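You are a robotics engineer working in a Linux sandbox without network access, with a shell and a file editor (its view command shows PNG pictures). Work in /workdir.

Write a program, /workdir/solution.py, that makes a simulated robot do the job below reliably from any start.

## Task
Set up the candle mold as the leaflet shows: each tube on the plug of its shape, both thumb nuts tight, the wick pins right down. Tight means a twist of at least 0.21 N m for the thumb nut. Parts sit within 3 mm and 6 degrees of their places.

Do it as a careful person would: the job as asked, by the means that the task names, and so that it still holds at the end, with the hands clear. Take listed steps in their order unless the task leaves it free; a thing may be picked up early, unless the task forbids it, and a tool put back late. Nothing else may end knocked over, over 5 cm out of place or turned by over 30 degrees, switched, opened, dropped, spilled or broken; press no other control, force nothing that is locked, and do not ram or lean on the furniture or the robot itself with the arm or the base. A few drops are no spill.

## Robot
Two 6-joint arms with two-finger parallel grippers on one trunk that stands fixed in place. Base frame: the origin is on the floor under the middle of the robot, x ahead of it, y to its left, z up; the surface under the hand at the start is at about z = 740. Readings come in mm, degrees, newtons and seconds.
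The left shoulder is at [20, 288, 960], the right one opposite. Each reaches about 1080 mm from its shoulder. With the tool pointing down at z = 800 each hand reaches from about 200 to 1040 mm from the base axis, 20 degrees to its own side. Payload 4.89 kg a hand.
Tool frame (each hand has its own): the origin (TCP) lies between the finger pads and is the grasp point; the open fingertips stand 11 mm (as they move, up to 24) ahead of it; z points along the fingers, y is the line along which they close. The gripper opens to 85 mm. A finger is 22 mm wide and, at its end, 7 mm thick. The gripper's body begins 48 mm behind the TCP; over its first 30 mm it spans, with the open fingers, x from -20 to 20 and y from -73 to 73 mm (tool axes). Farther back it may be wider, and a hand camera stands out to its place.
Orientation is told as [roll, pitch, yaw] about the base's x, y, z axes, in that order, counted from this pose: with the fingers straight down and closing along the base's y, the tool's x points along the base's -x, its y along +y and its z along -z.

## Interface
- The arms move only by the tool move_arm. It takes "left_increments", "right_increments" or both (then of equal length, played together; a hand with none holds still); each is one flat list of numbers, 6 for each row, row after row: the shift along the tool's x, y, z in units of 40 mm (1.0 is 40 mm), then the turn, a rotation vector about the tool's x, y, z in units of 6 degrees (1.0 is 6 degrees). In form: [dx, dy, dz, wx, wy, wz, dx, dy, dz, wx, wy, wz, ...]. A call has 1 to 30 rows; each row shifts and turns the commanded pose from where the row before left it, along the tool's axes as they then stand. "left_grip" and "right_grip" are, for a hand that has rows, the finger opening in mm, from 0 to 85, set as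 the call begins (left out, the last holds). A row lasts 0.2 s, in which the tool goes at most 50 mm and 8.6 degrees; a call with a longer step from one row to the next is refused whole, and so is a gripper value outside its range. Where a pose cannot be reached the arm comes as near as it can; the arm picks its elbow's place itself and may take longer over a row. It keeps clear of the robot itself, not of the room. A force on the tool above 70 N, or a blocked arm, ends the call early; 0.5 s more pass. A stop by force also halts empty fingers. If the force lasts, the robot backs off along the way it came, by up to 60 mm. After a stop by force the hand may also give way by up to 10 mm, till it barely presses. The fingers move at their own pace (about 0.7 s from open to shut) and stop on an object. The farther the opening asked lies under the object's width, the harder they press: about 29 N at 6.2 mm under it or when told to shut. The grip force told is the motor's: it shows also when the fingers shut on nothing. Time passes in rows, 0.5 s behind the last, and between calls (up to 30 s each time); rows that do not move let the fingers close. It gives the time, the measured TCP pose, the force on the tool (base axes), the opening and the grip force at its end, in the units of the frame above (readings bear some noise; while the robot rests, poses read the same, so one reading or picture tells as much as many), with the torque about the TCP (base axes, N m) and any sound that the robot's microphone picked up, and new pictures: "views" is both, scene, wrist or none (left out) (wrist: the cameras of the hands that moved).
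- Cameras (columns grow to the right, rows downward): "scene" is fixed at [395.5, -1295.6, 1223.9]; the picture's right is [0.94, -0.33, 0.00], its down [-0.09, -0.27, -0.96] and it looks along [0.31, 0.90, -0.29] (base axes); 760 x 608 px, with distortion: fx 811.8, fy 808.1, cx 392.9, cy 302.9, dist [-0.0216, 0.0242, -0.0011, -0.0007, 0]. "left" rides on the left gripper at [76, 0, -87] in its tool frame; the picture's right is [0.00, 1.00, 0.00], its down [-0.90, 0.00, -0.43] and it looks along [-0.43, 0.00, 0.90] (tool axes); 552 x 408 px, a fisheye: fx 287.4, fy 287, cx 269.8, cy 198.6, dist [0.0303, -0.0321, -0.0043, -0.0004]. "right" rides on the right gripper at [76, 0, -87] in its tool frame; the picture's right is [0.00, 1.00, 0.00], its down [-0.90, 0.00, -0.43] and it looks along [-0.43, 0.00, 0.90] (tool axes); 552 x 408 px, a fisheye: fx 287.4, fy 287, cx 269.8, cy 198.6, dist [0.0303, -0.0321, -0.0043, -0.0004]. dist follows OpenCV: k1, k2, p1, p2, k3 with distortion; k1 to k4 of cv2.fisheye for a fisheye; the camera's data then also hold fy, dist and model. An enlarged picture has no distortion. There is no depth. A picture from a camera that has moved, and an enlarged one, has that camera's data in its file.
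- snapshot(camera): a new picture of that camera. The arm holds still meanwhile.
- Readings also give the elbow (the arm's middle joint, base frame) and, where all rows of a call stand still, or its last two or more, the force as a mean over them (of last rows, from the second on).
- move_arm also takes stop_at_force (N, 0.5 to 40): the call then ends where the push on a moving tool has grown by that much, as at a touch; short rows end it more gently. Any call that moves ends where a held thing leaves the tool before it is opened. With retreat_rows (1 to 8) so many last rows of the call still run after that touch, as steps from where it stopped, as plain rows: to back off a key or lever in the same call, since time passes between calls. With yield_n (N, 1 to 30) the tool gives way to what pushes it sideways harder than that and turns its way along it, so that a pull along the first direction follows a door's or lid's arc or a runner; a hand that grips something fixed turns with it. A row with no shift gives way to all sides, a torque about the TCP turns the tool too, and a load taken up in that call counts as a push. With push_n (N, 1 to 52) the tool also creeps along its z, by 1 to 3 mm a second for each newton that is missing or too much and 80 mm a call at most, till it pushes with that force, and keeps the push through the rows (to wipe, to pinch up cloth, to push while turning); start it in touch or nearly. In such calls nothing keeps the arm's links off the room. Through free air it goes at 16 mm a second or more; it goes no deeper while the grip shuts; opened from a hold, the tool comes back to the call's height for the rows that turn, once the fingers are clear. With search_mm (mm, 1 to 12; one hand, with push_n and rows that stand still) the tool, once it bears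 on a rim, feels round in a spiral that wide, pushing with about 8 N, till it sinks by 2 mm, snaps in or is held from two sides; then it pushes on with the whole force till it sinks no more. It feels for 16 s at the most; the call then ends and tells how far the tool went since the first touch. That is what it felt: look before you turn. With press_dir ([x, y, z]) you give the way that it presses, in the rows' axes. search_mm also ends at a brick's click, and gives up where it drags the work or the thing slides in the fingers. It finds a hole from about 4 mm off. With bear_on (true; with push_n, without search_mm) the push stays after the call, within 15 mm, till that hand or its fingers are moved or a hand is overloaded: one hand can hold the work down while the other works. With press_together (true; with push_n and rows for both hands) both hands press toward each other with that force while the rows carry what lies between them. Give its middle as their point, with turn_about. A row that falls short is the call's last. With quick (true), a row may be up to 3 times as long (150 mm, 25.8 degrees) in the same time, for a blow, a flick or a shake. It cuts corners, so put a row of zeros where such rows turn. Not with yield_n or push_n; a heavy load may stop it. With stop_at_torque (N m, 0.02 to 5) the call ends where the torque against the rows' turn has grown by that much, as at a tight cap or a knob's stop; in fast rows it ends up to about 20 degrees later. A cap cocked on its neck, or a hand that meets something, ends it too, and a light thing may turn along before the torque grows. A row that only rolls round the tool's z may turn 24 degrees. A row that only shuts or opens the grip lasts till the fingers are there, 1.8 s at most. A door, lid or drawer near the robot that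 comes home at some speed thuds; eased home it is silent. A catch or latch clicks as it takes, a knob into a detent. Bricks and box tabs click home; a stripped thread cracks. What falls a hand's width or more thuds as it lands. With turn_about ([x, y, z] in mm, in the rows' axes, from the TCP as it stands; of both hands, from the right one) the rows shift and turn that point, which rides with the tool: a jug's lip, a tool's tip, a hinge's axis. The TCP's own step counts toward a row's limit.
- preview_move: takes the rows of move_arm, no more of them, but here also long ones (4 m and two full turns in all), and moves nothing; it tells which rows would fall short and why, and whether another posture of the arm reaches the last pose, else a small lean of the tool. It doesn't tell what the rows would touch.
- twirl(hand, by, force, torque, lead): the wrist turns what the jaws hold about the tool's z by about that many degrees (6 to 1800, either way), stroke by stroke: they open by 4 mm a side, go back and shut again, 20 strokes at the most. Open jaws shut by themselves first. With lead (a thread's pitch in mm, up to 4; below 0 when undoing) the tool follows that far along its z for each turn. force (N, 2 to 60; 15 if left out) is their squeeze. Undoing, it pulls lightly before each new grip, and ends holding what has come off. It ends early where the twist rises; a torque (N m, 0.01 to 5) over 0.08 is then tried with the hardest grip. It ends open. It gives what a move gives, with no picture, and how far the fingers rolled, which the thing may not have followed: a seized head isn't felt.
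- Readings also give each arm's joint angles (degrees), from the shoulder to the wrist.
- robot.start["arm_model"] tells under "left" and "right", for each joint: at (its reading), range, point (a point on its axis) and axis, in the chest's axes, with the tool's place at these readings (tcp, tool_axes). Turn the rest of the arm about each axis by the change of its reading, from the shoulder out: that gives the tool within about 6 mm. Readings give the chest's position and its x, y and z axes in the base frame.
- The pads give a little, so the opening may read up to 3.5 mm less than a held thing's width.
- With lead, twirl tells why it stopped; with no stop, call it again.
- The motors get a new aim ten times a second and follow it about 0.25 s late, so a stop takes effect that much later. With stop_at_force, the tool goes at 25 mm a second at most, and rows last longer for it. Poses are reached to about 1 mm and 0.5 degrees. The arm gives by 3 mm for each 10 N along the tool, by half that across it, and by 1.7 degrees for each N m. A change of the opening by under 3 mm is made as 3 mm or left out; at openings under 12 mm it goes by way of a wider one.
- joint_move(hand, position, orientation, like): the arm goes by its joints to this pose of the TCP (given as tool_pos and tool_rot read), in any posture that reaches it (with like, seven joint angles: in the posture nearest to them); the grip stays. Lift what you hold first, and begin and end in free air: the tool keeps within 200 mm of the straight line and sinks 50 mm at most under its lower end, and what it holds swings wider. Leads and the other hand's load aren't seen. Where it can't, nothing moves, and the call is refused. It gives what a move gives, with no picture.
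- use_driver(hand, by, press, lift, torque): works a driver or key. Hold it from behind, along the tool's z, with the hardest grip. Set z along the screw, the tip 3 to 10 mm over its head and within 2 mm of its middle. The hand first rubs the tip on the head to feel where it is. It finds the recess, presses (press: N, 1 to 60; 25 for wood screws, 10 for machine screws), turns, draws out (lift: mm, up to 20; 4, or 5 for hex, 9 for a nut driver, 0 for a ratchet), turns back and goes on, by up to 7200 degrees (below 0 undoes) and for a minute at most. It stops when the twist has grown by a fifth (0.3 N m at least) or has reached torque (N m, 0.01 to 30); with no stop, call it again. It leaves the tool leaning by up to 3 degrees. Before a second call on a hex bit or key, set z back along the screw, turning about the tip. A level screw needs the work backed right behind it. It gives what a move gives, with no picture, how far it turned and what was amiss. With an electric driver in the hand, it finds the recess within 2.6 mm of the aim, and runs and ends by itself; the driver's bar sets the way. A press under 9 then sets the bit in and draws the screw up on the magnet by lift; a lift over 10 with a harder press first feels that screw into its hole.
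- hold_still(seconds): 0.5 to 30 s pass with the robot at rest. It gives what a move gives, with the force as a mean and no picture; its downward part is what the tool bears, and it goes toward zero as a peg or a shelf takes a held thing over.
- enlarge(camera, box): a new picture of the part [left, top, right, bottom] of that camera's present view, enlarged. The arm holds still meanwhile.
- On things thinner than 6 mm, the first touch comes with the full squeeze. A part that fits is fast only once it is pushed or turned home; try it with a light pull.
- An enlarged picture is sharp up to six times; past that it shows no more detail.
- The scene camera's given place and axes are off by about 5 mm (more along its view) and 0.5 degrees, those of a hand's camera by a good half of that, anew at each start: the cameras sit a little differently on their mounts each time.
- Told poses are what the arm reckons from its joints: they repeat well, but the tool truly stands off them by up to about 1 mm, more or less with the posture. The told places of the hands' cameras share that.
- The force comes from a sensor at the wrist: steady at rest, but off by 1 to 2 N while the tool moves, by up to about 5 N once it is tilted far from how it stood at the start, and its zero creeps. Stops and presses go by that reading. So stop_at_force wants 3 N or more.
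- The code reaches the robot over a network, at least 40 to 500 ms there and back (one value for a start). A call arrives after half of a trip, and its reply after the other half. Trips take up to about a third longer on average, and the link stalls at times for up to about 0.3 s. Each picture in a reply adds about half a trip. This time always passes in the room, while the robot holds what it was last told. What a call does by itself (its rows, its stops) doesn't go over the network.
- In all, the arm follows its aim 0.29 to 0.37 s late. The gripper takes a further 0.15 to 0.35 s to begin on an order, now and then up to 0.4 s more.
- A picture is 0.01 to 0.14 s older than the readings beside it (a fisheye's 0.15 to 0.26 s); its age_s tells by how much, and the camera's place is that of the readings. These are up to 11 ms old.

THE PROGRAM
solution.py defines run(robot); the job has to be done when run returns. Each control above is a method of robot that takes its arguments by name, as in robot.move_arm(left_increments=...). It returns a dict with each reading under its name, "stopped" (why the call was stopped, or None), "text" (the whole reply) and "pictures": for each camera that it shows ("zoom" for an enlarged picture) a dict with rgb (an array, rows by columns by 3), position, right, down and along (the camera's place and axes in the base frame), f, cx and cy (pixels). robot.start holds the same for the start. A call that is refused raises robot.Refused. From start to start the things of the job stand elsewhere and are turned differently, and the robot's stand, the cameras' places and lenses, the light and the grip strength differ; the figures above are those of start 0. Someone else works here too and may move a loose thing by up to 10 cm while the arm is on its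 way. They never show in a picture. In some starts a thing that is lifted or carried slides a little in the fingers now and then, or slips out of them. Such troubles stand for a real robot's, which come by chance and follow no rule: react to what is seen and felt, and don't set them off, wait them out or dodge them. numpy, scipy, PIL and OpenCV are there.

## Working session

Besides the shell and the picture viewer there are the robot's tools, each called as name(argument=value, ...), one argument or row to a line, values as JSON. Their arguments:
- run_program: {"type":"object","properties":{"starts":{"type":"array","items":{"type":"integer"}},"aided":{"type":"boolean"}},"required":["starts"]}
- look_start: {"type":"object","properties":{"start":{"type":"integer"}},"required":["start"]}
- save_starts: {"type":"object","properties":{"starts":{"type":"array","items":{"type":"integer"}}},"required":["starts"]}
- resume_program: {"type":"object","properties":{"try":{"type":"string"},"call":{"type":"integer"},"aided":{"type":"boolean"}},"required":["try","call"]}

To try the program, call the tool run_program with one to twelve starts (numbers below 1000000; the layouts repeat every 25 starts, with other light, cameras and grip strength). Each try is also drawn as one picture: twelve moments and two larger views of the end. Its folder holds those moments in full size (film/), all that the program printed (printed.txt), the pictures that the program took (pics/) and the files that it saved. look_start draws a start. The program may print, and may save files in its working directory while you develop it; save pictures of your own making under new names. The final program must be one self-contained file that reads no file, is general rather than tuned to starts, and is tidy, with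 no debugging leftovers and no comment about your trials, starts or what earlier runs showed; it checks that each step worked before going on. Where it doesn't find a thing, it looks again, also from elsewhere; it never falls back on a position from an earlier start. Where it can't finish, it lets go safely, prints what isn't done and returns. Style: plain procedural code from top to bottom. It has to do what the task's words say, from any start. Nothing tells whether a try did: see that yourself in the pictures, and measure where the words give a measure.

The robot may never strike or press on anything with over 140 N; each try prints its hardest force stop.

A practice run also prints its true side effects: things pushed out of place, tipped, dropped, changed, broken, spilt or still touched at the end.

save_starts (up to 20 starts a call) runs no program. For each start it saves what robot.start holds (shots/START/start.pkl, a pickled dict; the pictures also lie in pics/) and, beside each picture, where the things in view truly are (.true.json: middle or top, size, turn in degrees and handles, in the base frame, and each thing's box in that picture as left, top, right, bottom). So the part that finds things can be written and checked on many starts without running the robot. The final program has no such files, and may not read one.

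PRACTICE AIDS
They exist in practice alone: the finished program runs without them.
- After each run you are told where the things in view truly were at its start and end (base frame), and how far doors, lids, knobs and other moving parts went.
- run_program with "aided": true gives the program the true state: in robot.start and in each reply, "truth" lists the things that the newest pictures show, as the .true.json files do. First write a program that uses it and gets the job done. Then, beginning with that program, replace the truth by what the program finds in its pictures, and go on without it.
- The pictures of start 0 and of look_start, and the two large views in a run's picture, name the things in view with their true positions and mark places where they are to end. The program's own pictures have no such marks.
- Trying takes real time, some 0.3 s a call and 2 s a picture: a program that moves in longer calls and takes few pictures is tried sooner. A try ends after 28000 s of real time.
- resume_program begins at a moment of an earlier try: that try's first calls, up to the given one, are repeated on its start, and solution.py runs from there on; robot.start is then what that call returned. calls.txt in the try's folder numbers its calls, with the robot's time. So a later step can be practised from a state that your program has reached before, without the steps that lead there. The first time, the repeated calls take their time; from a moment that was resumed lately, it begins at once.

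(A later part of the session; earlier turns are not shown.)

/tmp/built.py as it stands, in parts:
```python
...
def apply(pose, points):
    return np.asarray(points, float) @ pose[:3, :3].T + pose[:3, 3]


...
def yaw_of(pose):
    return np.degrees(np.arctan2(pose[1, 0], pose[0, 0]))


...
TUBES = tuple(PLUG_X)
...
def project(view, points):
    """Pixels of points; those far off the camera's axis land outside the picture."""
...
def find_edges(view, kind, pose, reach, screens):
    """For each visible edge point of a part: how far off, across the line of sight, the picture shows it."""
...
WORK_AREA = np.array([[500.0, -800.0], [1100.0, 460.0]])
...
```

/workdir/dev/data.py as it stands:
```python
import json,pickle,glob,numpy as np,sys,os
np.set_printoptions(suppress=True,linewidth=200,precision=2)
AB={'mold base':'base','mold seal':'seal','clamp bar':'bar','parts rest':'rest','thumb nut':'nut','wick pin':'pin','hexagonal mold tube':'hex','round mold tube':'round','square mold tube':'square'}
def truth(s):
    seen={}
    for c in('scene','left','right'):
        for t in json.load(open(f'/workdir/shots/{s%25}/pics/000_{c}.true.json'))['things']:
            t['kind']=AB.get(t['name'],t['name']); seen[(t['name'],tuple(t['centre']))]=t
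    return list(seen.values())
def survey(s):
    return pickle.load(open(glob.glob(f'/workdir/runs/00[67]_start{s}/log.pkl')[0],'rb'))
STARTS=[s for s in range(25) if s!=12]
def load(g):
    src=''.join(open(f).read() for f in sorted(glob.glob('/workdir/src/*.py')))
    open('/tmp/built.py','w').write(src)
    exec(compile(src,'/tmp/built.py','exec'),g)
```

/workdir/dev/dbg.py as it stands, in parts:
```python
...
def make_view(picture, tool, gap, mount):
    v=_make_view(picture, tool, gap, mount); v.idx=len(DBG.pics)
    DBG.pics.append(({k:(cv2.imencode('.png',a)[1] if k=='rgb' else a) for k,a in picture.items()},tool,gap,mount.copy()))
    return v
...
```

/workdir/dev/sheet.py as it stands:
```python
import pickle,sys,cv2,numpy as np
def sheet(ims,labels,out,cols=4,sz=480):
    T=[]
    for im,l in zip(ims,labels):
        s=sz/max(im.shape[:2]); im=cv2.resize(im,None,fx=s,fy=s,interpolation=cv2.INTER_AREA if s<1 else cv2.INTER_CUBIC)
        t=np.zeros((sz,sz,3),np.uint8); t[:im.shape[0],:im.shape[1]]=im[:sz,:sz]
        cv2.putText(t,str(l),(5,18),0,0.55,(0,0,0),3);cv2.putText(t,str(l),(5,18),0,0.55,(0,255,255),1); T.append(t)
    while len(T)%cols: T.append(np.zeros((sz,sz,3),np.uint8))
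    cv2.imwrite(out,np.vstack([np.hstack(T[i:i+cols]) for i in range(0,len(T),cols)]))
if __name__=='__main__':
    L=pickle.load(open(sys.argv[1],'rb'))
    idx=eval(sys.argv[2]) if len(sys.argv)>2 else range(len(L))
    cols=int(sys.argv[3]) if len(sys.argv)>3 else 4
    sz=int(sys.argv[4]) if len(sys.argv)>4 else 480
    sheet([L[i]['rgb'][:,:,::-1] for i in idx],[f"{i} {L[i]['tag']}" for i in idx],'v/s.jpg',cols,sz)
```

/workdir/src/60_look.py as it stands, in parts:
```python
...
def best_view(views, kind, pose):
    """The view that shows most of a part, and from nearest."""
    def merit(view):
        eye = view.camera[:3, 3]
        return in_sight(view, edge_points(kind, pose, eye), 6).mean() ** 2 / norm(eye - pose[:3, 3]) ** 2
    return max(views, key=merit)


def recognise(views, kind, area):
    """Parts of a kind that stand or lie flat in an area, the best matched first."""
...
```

run_program(
  starts=[0,1,2,4,5,7,8,9,13,17,21,22],
)

```text
start 0: the program ran to its end; ended at 36 s after 14 calls; force stops 0; side effects: none; picture: runs/011_start0/film.png
truly, at the start (base frame, mm): mold base middle [763.0, -26.0, 805.0], turned -79.0 degrees; mold seal middle [802.0, -381.0, 762.0], turned -4.0 degrees; round mold tube middle [939.0, 239.0, 777.0], turned -18.0 degrees; hexagonal mold tube middle [778.0, 198.0, 777.0], turned -79.0 degrees; square mold tube middle [944.0, 67.0, 777.0], turned 3.0 degrees; clamp bar middle [826.0, -479.0, 760.0], turned 174.0 degrees; wick pin middle [903.0, -157.0, 802.0], turned -67.0 degrees; wick pin middle [921.0, -206.0, 802.0], turned -67.0 degrees; wick pin middle [942.0, -250.0, 802.0], turned -67.0 degrees; thumb nut middle [705.0, -246.0, 748.0], turned -55.0 degrees; thumb nut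 middle [802.0, -221.0, 748.0], turned -92.0 degrees; parts rest middle [800.0, -413.0, 747.0], turned -4.0 degrees
truly, at the end (base frame, mm): mold base middle [763.0, -26.0, 805.0], turned -79.0 degrees; mold seal middle [802.0, -381.0, 762.0], turned -4.0 degrees; round mold tube middle [939.0, 239.0, 777.0], turned -18.0 degrees; hexagonal mold tube middle [778.0, 198.0, 777.0], turned -79.0 degrees; square mold tube middle [944.0, 67.0, 777.0], turned 3.0 degrees; clamp bar middle [826.0, -479.0, 760.0], turned 174.0 degrees; wick pin middle [903.0, -157.0, 802.0], turned -67.0 degrees; wick pin middle [921.0, -206.0, 802.0], turned -67.0 degrees; wick pin middle [942.0, -250.0, 802.0], turned -67.0 degrees; thumb nut middle [705.0, -246.0, 748.0], turned -55.0 degrees; thumb nut middle [802.0, -221.0, 748.0], turned -92.0 degrees; mold leaflet middle [1104.0, 113.0, 873.0], turned -89.0 degrees

start 1: the program ran to its end; ended at 34 s after 14 calls; force stops 0; side effects: none; picture: runs/011_start1/film.png
truly, at the start (base frame, mm): mold base middle [732.0, -109.0, 805.0], turned 97.0 degrees; mold seal middle [845.0, -440.0, 762.0], turned 0.0 degrees; round mold tube middle [864.0, 181.0, 777.0], turned 73.0 degrees; hexagonal mold tube middle [937.0, -41.0, 777.0], turned -82.0 degrees; square mold tube middle [919.0, 92.0, 777.0], turned 29.0 degrees; clamp bar middle [833.0, -611.0, 754.0], turned -138.0 degrees; wick pin middle [881.0, -179.0, 802.0], turned -89.0 degrees; wick pin middle [880.0, -230.0, 802.0], turned -89.0 degrees; wick pin middle [883.0, -279.0, 802.0], turned -89.0 degrees; thumb nut middle [649.0, -362.0, 748.0], turned -99.0 degrees; thumb nut middle [778.0, -368.0, 748.0], turned -79.0 degrees
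truly, at the end (base frame, mm): mold base middle [732.0, -109.0, 805.0], turned 97.0 degrees; mold seal middle [845.0, -440.0, 762.0], turned 0.0 degrees; round mold tube middle [864.0, 181.0, 777.0], turned 73.0 degrees; hexagonal mold tube middle [937.0, -41.0, 777.0], turned -82.0 degrees; square mold tube middle [919.0, 92.0, 777.0], turned 29.0 degrees; clamp bar middle [833.0, -611.0, 754.0], turned -138.0 degrees; wick pin middle [881.0, -179.0, 802.0], turned -89.0 degrees; wick pin middle [880.0, -230.0, 802.0], turned -89.0 degrees; wick pin middle [883.0, -279.0, 802.0], turned -89.0 degrees; thumb nut middle [649.0, -362.0, 748.0], turned -99.0 degrees; thumb nut middle [778.0, -368.0, 748.0], turned -79.0 degrees; mold leaflet middle [1092.0, 71.0, 873.0], turned -94.0 degrees

start 2: the program ran to its end; ended at 34 s after 14 calls; force stops 0; side effects: none; picture: runs/011_start2/film.png
truly, at the start (base frame, mm): mold base middle [674.0, -65.0, 805.0], turned -21.0 degrees; mold seal middle [927.0, -423.0, 762.0], turned 170.0 degrees; round mold tube middle [739.0, 192.0, 777.0], turned -56.0 degrees; hexagonal mold tube middle [839.0, 92.0, 777.0], turned 128.0 degrees; square mold tube middle [929.0, 89.0, 777.0], turned -104.0 degrees; clamp bar middle [858.0, -564.0, 746.0], turned -8.0 degrees; wick pin middle [893.0, -77.0, 802.0], turned -76.0 degrees; wick pin middle [903.0, -128.0, 802.0], turned -76.0 degrees; wick pin middle [916.0, -174.0, 802.0], turned -76.0 degrees; thumb nut middle [703.0, -306.0, 748.0], turned -91.0 degrees; thumb nut middle [729.0, -249.0, 748.0], turned -122.0 degrees; parts rest middle [839.0, -420.0, 747.0], turned 0.0 degrees
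truly, at the end (base frame, mm): mold base middle [674.0, -65.0, 805.0], turned -21.0 degrees; mold seal middle [927.0, -423.0, 762.0], turned 170.0 degrees; round mold tube middle [739.0, 192.0, 777.0], turned -56.0 degrees; hexagonal mold tube middle [839.0, 92.0, 777.0], turned 128.0 degrees; square mold tube middle [929.0, 89.0, 777.0], turned -104.0 degrees; clamp bar middle [858.0, -564.0, 746.0], turned -8.0 degrees; wick pin middle [893.0, -77.0, 802.0], turned -76.0 degrees; wick pin middle [903.0, -128.0, 802.0], turned -76.0 degrees; wick pin middle [916.0, -174.0, 802.0], turned -76.0 degrees; thumb nut middle [703.0, -306.0, 748.0], turned -91.0 degrees; thumb nut middle [729.0, -249.0, 748.0], turned -122.0 degrees; mold leaflet middle [1084.0, -5.0, 873.0], turned -90.0 degrees; pin block middle [904.0, -127.0, 758.0], turned -76.0 degrees

start 4: the program ran to its end; ended at 36 s after 14 calls; force stops 0; side effects: none; picture: runs/011_start4/film.png
truly, at the start (base frame, mm): mold base middle [743.0, -44.0, 805.0], turned -178.0 degrees; mold seal middle [805.0, -359.0, 759.0], turned -13.0 degrees; round mold tube middle [882.0, 203.0, 777.0], turned -90.0 degrees; hexagonal mold tube middle [756.0, 241.0, 777.0], turned -9.0 degrees; square mold tube middle [796.0, 125.0, 777.0], turned -156.0 degrees; clamp bar middle [799.0, -455.0, 760.0], turned -175.0 degrees; wick pin middle [910.0, -161.0, 802.0], turned -87.0 degrees; wick pin middle [910.0, -212.0, 802.0], turned -88.0 degrees; wick pin middle [914.0, -260.0, 802.0], turned -88.0 degrees; thumb nut middle [811.0, -317.0, 748.0], turned -100.0 degrees; thumb nut middle [721.0, -148.0, 748.0], turned -92.0 degrees
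truly, at the end (base frame, mm): mold base middle [743.0, -44.0, 805.0], turned -178.0 degrees; mold seal middle [805.0, -359.0, 759.0], turned -13.0 degrees; round mold tube middle [882.0, 203.0, 777.0], turned -90.0 degrees; hexagonal mold tube middle [756.0, 241.0, 777.0], turned -9.0 degrees; square mold tube middle [796.0, 125.0, 777.0], turned -156.0 degrees; clamp bar middle [799.0, -455.0, 760.0], turned -175.0 degrees; wick pin middle [910.0, -161.0, 802.0], turned -87.0 degrees; wick pin middle [910.0, -212.0, 802.0], turned -88.0 degrees; wick pin middle [914.0, -260.0, 802.0], turned -88.0 degrees; thumb nut middle [811.0, -317.0, 748.0], turned -100.0 degrees; thumb nut middle [721.0, -148.0, 748.0], turned -92.0 degrees; mold leaflet middle [1071.0, 74.0, 873.0], turned -89.0 degrees

start 5: the program ran to its end; ended at 39 s after 14 calls; force stops 0; side effects: none; picture: runs/011_start5/film.png
truly, at the start (base frame, mm): mold base middle [654.0, -173.0, 805.0], turned -177.0 degrees; mold seal middle [820.0, -462.0, 762.0], turned -4.0 degrees; round mold tube middle [767.0, 177.0, 777.0], turned 130.0 degrees; hexagonal mold tube middle [720.0, 22.0, 777.0], turned -93.0 degrees; square mold tube middle [822.0, -52.0, 777.0], turned -114.0 degrees; clamp bar middle [815.0, -539.0, 760.0], turned -4.0 degrees; wick pin middle [891.0, -136.0, 802.0], turned -79.0 degrees; wick pin middle [898.0, -187.0, 802.0], turned -79.0 degrees; wick pin middle [909.0, -234.0, 802.0], turned -79.0 degrees; thumb nut middle [684.0, -390.0, 748.0], turned -175.0 degrees; thumb nut middle [716.0, -332.0, 748.0], turned -80.0 degrees; parts rest middle [818.0, -494.0, 747.0], turned -4.0 degrees
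truly, at the end (base frame, mm): mold base middle [654.0, -173.0, 805.0], turned -177.0 degrees; mold seal middle [820.0, -462.0, 762.0], turned -4.0 degrees; round mold tube middle [767.0, 177.0, 777.0], turned 130.0 degrees; hexagonal mold tube middle [720.0, 22.0, 777.0], turned -93.0 degrees; square mold tube middle [822.0, -52.0, 777.0], turned -114.0 degrees; clamp bar middle [815.0, -539.0, 760.0], turned -4.0 degrees; wick pin middle [891.0, -136.0, 802.0], turned -79.0 degrees; wick pin middle [898.0, -187.0, 802.0], turned -79.0 degrees; wick pin middle [909.0, -234.0, 802.0], turned -79.0 degrees; thumb nut middle [684.0, -390.0, 748.0], turned -175.0 degrees; thumb nut middle [716.0, -332.0, 748.0], turned -80.0 degrees; mold leaflet middle [1112.0, -70.0, 873.0], turned -92.0 degrees; pin block middle [900.0, -187.0, 758.0], turned -79.0 degrees

start 7: the program ran to its end; ended at 34 s after 14 calls; force stops 0; side effects: none; picture: runs/011_start7/film.png
truly, at the start (base frame, mm): mold base middle [766.0, -48.0, 805.0], turned -103.0 degrees; mold seal middle [906.0, -397.0, 762.0], turned 6.0 degrees; round mold tube middle [900.0, 217.0, 777.0], turned 104.0 degrees; hexagonal mold tube middle [803.0, 156.0, 777.0], turned 87.0 degrees; square mold tube middle [952.0, 77.0, 777.0], turned 122.0 degrees; clamp bar middle [878.0, -597.0, 746.0], turned 131.0 degrees; wick pin middle [905.0, -206.0, 802.0], turned -74.0 degrees; wick pin middle [916.0, -256.0, 802.0], turned -74.0 degrees; wick pin middle [931.0, -302.0, 802.0], turned -74.0 degrees; thumb nut middle [666.0, -278.0, 748.0], turned -67.0 degrees; thumb nut middle [783.0, -316.0, 748.0], turned 96.0 degrees
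truly, at the end (base frame, mm): mold base middle [766.0, -48.0, 805.0], turned -103.0 degrees; mold seal middle [906.0, -397.0, 762.0], turned 6.0 degrees; round mold tube middle [900.0, 217.0, 777.0], turned 104.0 degrees; hexagonal mold tube middle [803.0, 156.0, 777.0], turned 87.0 degrees; square mold tube middle [952.0, 77.0, 777.0], turned 122.0 degrees; clamp bar middle [878.0, -597.0, 746.0], turned 131.0 degrees; wick pin middle [905.0, -206.0, 802.0], turned -74.0 degrees; wick pin middle [916.0, -256.0, 802.0], turned -74.0 degrees; wick pin middle [931.0, -302.0, 802.0], turned -74.0 degrees; thumb nut middle [666.0, -278.0, 748.0], turned -67.0 degrees; thumb nut middle [783.0, -316.0, 748.0], turned 96.0 degrees; mold leaflet middle [1112.0, -4.0, 873.0], turned -92.0 degrees

start 8: the program ran to its end; ended at 34 s after 14 calls; force stops 0; side effects: none; picture: runs/011_start8/film.png
truly, at the start (base frame, mm): mold base middle [715.0, -53.0, 805.0], turned 8.0 degrees; mold seal middle [709.0, -360.0, 762.0], turned -1.0 degrees; round mold tube middle [872.0, 293.0, 777.0], turned -107.0 degrees; hexagonal mold tube middle [676.0, 146.0, 777.0], turned -155.0 degrees; square mold tube middle [878.0, 89.0, 777.0], turned 22.0 degrees; clamp bar middle [999.0, -481.0, 746.0], turned -69.0 degrees; wick pin middle [957.0, -118.0, 802.0], turned -107.0 degrees; wick pin middle [940.0, -166.0, 802.0], turned -107.0 degrees; wick pin middle [927.0, -213.0, 802.0], turned -107.0 degrees; thumb nut middle [622.0, -311.0, 748.0], turned -87.0 degrees; thumb nut middle [783.0, -163.0, 748.0], turned 126.0 degrees; parts rest middle [724.0, -425.0, 747.0], turned 3.0 degrees
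truly, at the end (base frame, mm): mold base middle [715.0, -53.0, 805.0], turned 8.0 degrees; mold seal middle [709.0, -360.0, 762.0], turned -1.0 degrees; round mold tube middle [872.0, 293.0, 777.0], turned -107.0 degrees; hexagonal mold tube middle [676.0, 146.0, 777.0], turned -155.0 degrees; square mold tube middle [878.0, 89.0, 777.0], turned 22.0 degrees; clamp bar middle [999.0, -481.0, 746.0], turned -69.0 degrees; wick pin middle [957.0, -118.0, 802.0], turned -107.0 degrees; wick pin middle [940.0, -166.0, 802.0], turned -107.0 degrees; wick pin middle [927.0, -213.0, 802.0], turned -107.0 degrees; thumb nut middle [622.0, -311.0, 748.0], turned -87.0 degrees; thumb nut middle [783.0, -163.0, 748.0], turned 126.0 degrees; mold leaflet middle [1048.0, 164.0, 873.0], turned -84.0 degrees; pin block middle [941.0, -167.0, 758.0], turned -107.0 degrees

start 9: the program ran to its end; ended at 38 s after 14 calls; force stops 0; side effects: none; picture: runs/011_start9/film.png
truly, at the start (base frame, mm): mold base middle [696.0, -105.0, 805.0], turned -16.0 degrees; mold seal middle [991.0, -417.0, 748.0], turned 91.0 degrees; round mold tube middle [827.0, 287.0, 777.0], turned -155.0 degrees; hexagonal mold tube middle [909.0, 50.0, 777.0], turned -95.0 degrees; square mold tube middle [914.0, 158.0, 777.0], turned -63.0 degrees; clamp bar middle [625.0, -383.0, 746.0], turned -107.0 degrees; wick pin middle [920.0, -178.0, 802.0], turned -92.0 degrees; wick pin middle [917.0, -229.0, 802.0], turned -92.0 degrees; wick pin middle [917.0, -278.0, 802.0], turned -92.0 degrees; thumb nut middle [744.0, -295.0, 748.0], turned 29.0 degrees; thumb nut middle [856.0, -251.0, 748.0], turned 16.0 degrees; parts rest middle [850.0, -455.0, 747.0], turned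 0.0 degrees
truly, at the end (base frame, mm): mold base middle [696.0, -105.0, 805.0], turned -16.0 degrees; mold seal middle [991.0, -417.0, 748.0], turned 91.0 degrees; round mold tube middle [827.0, 287.0, 777.0], turned -155.0 degrees; hexagonal mold tube middle [909.0, 50.0, 777.0], turned -95.0 degrees; square mold tube middle [914.0, 158.0, 777.0], turned -63.0 degrees; clamp bar middle [625.0, -383.0, 746.0], turned -107.0 degrees; wick pin middle [920.0, -178.0, 802.0], turned -92.0 degrees; wick pin middle [917.0, -229.0, 802.0], turned -92.0 degrees; wick pin middle [917.0, -278.0, 802.0], turned -92.0 degrees; thumb nut middle [744.0, -295.0, 748.0], turned 29.0 degrees; thumb nut middle [856.0, -251.0, 748.0], turned 16.0 degrees; mold leaflet middle [1071.0, 56.0, 873.0], turned -93.0 degrees

start 13: the program ran to its end; ended at 33 s after 14 calls; force stops 0; side effects: none; picture: runs/011_start13/film.png
truly, at the start (base frame, mm): mold base middle [684.0, -66.0, 805.0], turned 149.0 degrees; mold seal middle [860.0, -370.0, 762.0], turned -171.0 degrees; round mold tube middle [738.0, 218.0, 777.0], turned 179.0 degrees; hexagonal mold tube middle [850.0, 125.0, 777.0], turned 0.0 degrees; square mold tube middle [896.0, 230.0, 777.0], turned -78.0 degrees; clamp bar middle [811.0, -520.0, 746.0], turned 2.0 degrees; wick pin middle [969.0, -173.0, 802.0], turned -113.0 degrees; wick pin middle [946.0, -220.0, 802.0], turned -113.0 degrees; wick pin middle [929.0, -265.0, 802.0], turned -113.0 degrees; thumb nut middle [653.0, -245.0, 748.0], turned 32.0 degrees; thumb nut middle [784.0, -266.0, 748.0], turned -179.0 degrees; parts rest middle [874.0, -400.0, 747.0], turned 1.0 degrees
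truly, at the end (base frame, mm): mold base middle [684.0, -66.0, 805.0], turned 149.0 degrees; mold seal middle [860.0, -370.0, 762.0], turned -171.0 degrees; round mold tube middle [738.0, 218.0, 777.0], turned 179.0 degrees; hexagonal mold tube middle [850.0, 125.0, 777.0], turned 0.0 degrees; square mold tube middle [896.0, 230.0, 777.0], turned -78.0 degrees; clamp bar middle [811.0, -520.0, 746.0], turned 2.0 degrees; wick pin middle [969.0, -173.0, 802.0], turned -113.0 degrees; wick pin middle [946.0, -220.0, 802.0], turned -113.0 degrees; wick pin middle [929.0, -265.0, 802.0], turned -113.0 degrees; thumb nut middle [653.0, -245.0, 748.0], turned 32.0 degrees; thumb nut middle [784.0, -266.0, 748.0], turned -179.0 degrees; mold leaflet middle [1092.0, 109.0, 873.0], turned -96.0 degrees

start 17: the program ran to its end; ended at 36 s after 14 calls; force stops 0; side effects: none; picture: runs/011_start17/film.png
truly, at the start (base frame, mm): mold base middle [686.0, -100.0, 805.0], turned -64.0 degrees; mold seal middle [854.0, -398.0, 762.0], turned 5.0 degrees; round mold tube middle [851.0, 268.0, 777.0], turned -88.0 degrees; hexagonal mold tube middle [911.0, 118.0, 777.0], turned -65.0 degrees; square mold tube middle [873.0, 6.0, 777.0], turned -13.0 degrees; clamp bar middle [838.0, -526.0, 754.0], turned -150.0 degrees; wick pin middle [940.0, -155.0, 802.0], turned -91.0 degrees; wick pin middle [937.0, -206.0, 802.0], turned -91.0 degrees; wick pin middle [937.0, -255.0, 802.0], turned -91.0 degrees; thumb nut middle [742.0, -307.0, 748.0], turned 114.0 degrees; thumb nut middle [821.0, -295.0, 748.0], turned -127.0 degrees; parts rest middle [857.0, -430.0, 747.0], turned 5.0 degrees; pin block middle [938.0, -206.0, 758.0], turned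 -91.0 degrees
truly, at the end (base frame, mm): mold base middle [686.0, -100.0, 805.0], turned -64.0 degrees; mold seal middle [854.0, -398.0, 762.0], turned 5.0 degrees; round mold tube middle [851.0, 268.0, 777.0], turned -88.0 degrees; hexagonal mold tube middle [911.0, 118.0, 777.0], turned -65.0 degrees; square mold tube middle [873.0, 6.0, 777.0], turned -13.0 degrees; clamp bar middle [838.0, -526.0, 754.0], turned -150.0 degrees; wick pin middle [940.0, -155.0, 802.0], turned -91.0 degrees; wick pin middle [937.0, -206.0, 802.0], turned -91.0 degrees; wick pin middle [937.0, -255.0, 802.0], turned -91.0 degrees; thumb nut middle [742.0, -307.0, 748.0], turned 114.0 degrees; thumb nut middle [821.0, -295.0, 748.0], turned -127.0 degrees; mold leaflet middle [1103.0, 28.0, 873.0], turned -89.0 degrees

start 21: the program ran to its end; ended at 36 s after 14 calls; force stops 0; side effects: none; picture: runs/011_start21/film.png
truly, at the start (base frame, mm): mold base middle [664.0, -44.0, 805.0], turned -151.0 degrees; mold seal middle [941.0, -279.0, 762.0], turned -8.0 degrees; round mold tube middle [892.0, 312.0, 777.0], turned 47.0 degrees; hexagonal mold tube middle [712.0, 161.0, 777.0], turned -54.0 degrees; square mold tube middle [839.0, 168.0, 777.0], turned -99.0 degrees; clamp bar middle [753.0, -458.0, 746.0], turned -43.0 degrees; wick pin middle [874.0, -14.0, 802.0], turned -87.0 degrees; wick pin middle [875.0, -65.0, 802.0], turned -87.0 degrees; wick pin middle [879.0, -114.0, 802.0], turned -87.0 degrees; thumb nut middle [641.0, -212.0, 748.0], turned 7.0 degrees; thumb nut middle [858.0, -179.0, 748.0], turned -164.0 degrees
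truly, at the end (base frame, mm): mold base middle [664.0, -44.0, 805.0], turned -151.0 degrees; mold seal middle [941.0, -279.0, 762.0], turned -8.0 degrees; round mold tube middle [892.0, 312.0, 777.0], turned 47.0 degrees; hexagonal mold tube middle [712.0, 161.0, 777.0], turned -54.0 degrees; square mold tube middle [839.0, 168.0, 777.0], turned -99.0 degrees; clamp bar middle [753.0, -458.0, 746.0], turned -43.0 degrees; wick pin middle [874.0, -14.0, 802.0], turned -87.0 degrees; wick pin middle [875.0, -65.0, 802.0], turned -87.0 degrees; wick pin middle [879.0, -114.0, 802.0], turned -87.0 degrees; thumb nut middle [641.0, -212.0, 748.0], turned 7.0 degrees; thumb nut middle [858.0, -179.0, 748.0], turned -164.0 degrees; mold leaflet middle [1074.0, 203.0, 873.0], turned -88.0 degrees; pin block middle [876.0, -65.0, 758.0], turned -87.0 degrees

start 22: the program ran to its end; ended at 37 s after 14 calls; force stops 0; side effects: none; picture: runs/011_start22/film.png
truly, at the start (base frame, mm): mold base middle [702.0, -151.0, 805.0], turned 11.0 degrees; mold seal middle [746.0, -460.0, 762.0], turned 18.0 degrees; round mold tube middle [776.0, 293.0, 777.0], turned -77.0 degrees; hexagonal mold tube middle [913.0, -36.0, 777.0], turned 13.0 degrees; square mold tube middle [910.0, 179.0, 777.0], turned 157.0 degrees; clamp bar middle [751.0, -593.0, 753.0], turned -140.0 degrees; wick pin middle [952.0, -236.0, 802.0], turned -99.0 degrees; wick pin middle [942.0, -286.0, 802.0], turned -99.0 degrees; wick pin middle [936.0, -334.0, 802.0], turned -99.0 degrees; thumb nut middle [721.0, -342.0, 748.0], turned 30.0 degrees; thumb nut middle [715.0, -278.0, 748.0], turned -89.0 degrees; parts rest middle [756.0, -490.0, 747.0], turned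 18.0 degrees
truly, at the end (base frame, mm): mold base middle [702.0, -151.0, 805.0], turned 11.0 degrees; mold seal middle [746.0, -460.0, 762.0], turned 18.0 degrees; round mold tube middle [776.0, 293.0, 777.0], turned -77.0 degrees; hexagonal mold tube middle [913.0, -36.0, 777.0], turned 13.0 degrees; square mold tube middle [910.0, 179.0, 777.0], turned 157.0 degrees; clamp bar middle [751.0, -593.0, 753.0], turned -140.0 degrees; wick pin middle [952.0, -236.0, 802.0], turned -99.0 degrees; wick pin middle [942.0, -286.0, 802.0], turned -99.0 degrees; wick pin middle [936.0, -334.0, 802.0], turned -99.0 degrees; thumb nut middle [721.0, -342.0, 748.0], turned 30.0 degrees; thumb nut middle [715.0, -278.0, 748.0], turned -89.0 degrees; mold leaflet middle [1103.0, -10.0, 873.0], turned -91.0 degrees
```

```bash
cd /workdir && cat >> dev/data.py <<'E'
import cv2
def log(run):
    return pickle.load(open(glob.glob(f'/workdir/runs/{run}*/log.pkl' if '_' not in run else f'/workdir/runs/{run}/log.pkl')[0],'rb'))
def getpic(L,i):
    p,tool,gap,mount=L['pics'][i];p=dict(p);p['rgb']=cv2.imdecode(p['rgb'],1);return p,tool,gap,mount
E
cat > dev/t_rec.py <<'E'
import sys,time;sys.path.insert(0,'dev')
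from data import *
load(globals())
for f in sorted(glob.glob('runs/011_start*')):
    s=int(f.split('start')[1]);L=log(f[5:]);T=truth(s);views=[make_view(*getpic(L,i)) for i in range(6)];out=[];t0=time.time()
    for k in('base','seal','bar','nut','pin')+TUBES:
        C=recognise(views,k,WORK_AREA);used=set()
        for t in T:
            if t['kind']==k:
                cen=[apply(c.pose,(0,0,t['size'][2]/2)) for c in C]
                d=[norm(c[:2]-t['centre'][:2]) for c in cen] or [999];i=int(np.argmin(d));used.add(i)
                sym={'seal':360,'base':180,'bar':180,'hex':60,'square':90}.get(k,1e-3)
                dy=(yaw_of(C[i].pose)-t['yaw']+sym/2)%sym-sym/2
                out.append(f"{k[:3]} {C[i].share*100:.0f}"+(f"!{d[i]:.0f}mm{dy:.0f}d" if d[i]>4.5 or abs(dy)>2.5 else ''))
        out.append('('+str(int(100*max([c.share for i,c in enumerate(C) if i not in used] or [0])))+')')
    print(s,*out,f'{time.time()-t0:.0f}s')
E
python3 dev/t_rec.py
```

```text
0 bas 47 (23) sea 70 (28) bar 87 (46) nut 58 nut 70 (0) pin 44 pin 47 pin 58 (38) rou 73!7mm-0d (35) hex 67!7mm0d (49) squ 73!5mm-0d (32) 7s
1 bas 85 (37) sea 78 (24) bar 69 (48) nut 70 nut 73 (0) pin 55!5mm-0d pin 59 pin 64!6mm-0d (41) rou 73!5mm0d (34) hex 51 (50) squ 68 (33) 7s
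13 bas 88 (41) sea 77 (28) bar 71 (53) nut 75 nut 75 (0) pin 54 pin 59 pin 61!5mm-0d (49) rou 50 (40) hex 49 (32) squ 59 (29) 7s
17 bas 89 (39) sea 77 (28) bar 87 (42) nut 69 nut 79!5mm0d (0) pin 37 pin 49 pin 61 (38) rou 49 (42) hex 56 (35) squ 75 (29) 7s
2 bas 82 (46) sea 79 (25) bar 85 (47) nut 66 nut 56 (0) pin 48 pin 46 pin 41 (40) rou 65!5mm-0d (39) hex 65!2mm4d (41) squ 81 (34) 7s
21 bas 86 (48) sea 72 (24) bar 70 (50) nut 80 nut 67 (0) pin 41!11mm0d pin 34 pin 34!5mm-0d (44) rou 48 (42) hex 60 (30) squ 57!5mm0d (32) 7s
22 bas 85 (48) sea 81 (25) bar 88 (47) nut 69 nut 64 (0) pin 55 pin 65 pin 72 (43) rou 56 (41) hex 77 (41) squ 77 (38) 7s
4 bas 83 (38) sea 55 (27) bar 80 (41) nut 75 nut 72 (0) pin 46 pin 45 pin 65 (31) rou 73 (34) hex 55 (42) squ 65 (29) 7s
5 bas 69!5mm-0d (38) sea 84 (27) bar 89!5mm0d (54) nut 73 nut 69 (0) pin 30!5mm-0d pin 58!5mm0d pin 58 (39) rou 59 (30) hex 53 (48) squ 68 (31) 7s
7 bas 85 (37) sea 73!5mm1d (16) bar 91!5mm0d (51) nut 70 nut 72!5mm0d (0) pin 39!6mm-0d pin 58 pin 75!6mm-0d (44) rou 62!7mm-0d (31) hex 60!5mm0d (50) squ 67!7mm-0d (36) 7s
8 bas 85 (39) sea 68 (29) bar 49!12mm-1d (44) nut 75 nut 66!7mm0d (0) pin 44!6mm-0d pin 37!8mm0d pin 48!7mm-0d (40) rou 61 (43) hex 64 (37) squ 63 (38) 7s
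9 bas 87!5mm0d (39) sea 86 (31) bar 90!5mm-0d (46) nut 57!5mm-0d nut 72 (0) pin 38!5mm-0d pin 53 pin 58 (48) rou 61 (34) hex 66 (40) squ 80 (32) 7s
```

```bash
cd /workdir && cat > dev/draw.py <<'E'
import sys;sys.path.insert(0,'/workdir/dev')
from data import *
from sheet import sheet
load(globals())
def overlay(view,kind,pose,screens=(),size=520,crop=True):
    im=np.clip(view.image,0,255).astype(np.uint8)[:,:,::-1]
    e=find_edges(view,kind,pose,.6,screens)
    if e is None: return im
    u=project(view,e.points);lo=np.maximum(u.min(0)-12,0).astype(int);hi=(u.max(0)+12).astype(int)
    if not crop: lo=np.array([0,0]);hi=np.array(im.shape[1::-1])
    im=im[lo[1]:hi[1],lo[0]:hi[0]];k=size/max(im.shape[:2]);im=cv2.resize(im,None,fx=k,fy=k,interpolation=cv2.INTER_CUBIC)
    for p,o,g,c in zip((u-lo+.5)*k,e.offset,e.grain,e.clarity):
        cv2.circle(im,(int(p[0]),int(p[1])),1,(0,255,0) if c>0 and abs(o)<.1+.5*g else (255,255,0) if c>0 else (0,0,255),-1)
    return im
if __name__=='__main__':
    L=log(sys.argv[1]);ims=[];lab=[]
    for n in eval(sys.argv[2]):
        F=L['fits'][n]
        for i in F['views']:
            p,tool,gap,mount=getpic(L,i);v=make_view(p,tool,gap,F['mount']@mount)
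            ims.append(overlay(v,F['kind'],F['pose'],F['screens'],crop=False));lab.append(f"f{n} p{i} {F['kind']} {F['share']:.2f}")
    sheet(ims,lab,'/workdir/v/s.jpg',min(3,len(ims)),520)
E
cat > /tmp/a.py <<'E'
import sys;sys.path.insert(0,'dev')
from draw import *
ims=[];lab=[]
for s,k,idx in((0,'base',[0]),(8,'bar',[0]),(21,'pin',[0,1,2,3]),(1,'hex',[0,1]),(17,'round',[0,1]),(4,'seal',[0]),(0,'nut',[1])):
    L=log(f'011_start{s}');views=[make_view(*getpic(L,i)) for i in range(6)];C=recognise(views,k,WORK_AREA)
    for i in idx:
        ims.append(overlay(best_view(views,k,C[i].pose),k,C[i].pose,size=380));lab.append(f'{s} {k} {C[i].share:.2f}')
sheet(ims,lab,'v/s.jpg',4,380)
E
python3 /tmp/a.py
```

```text
(no output)
```

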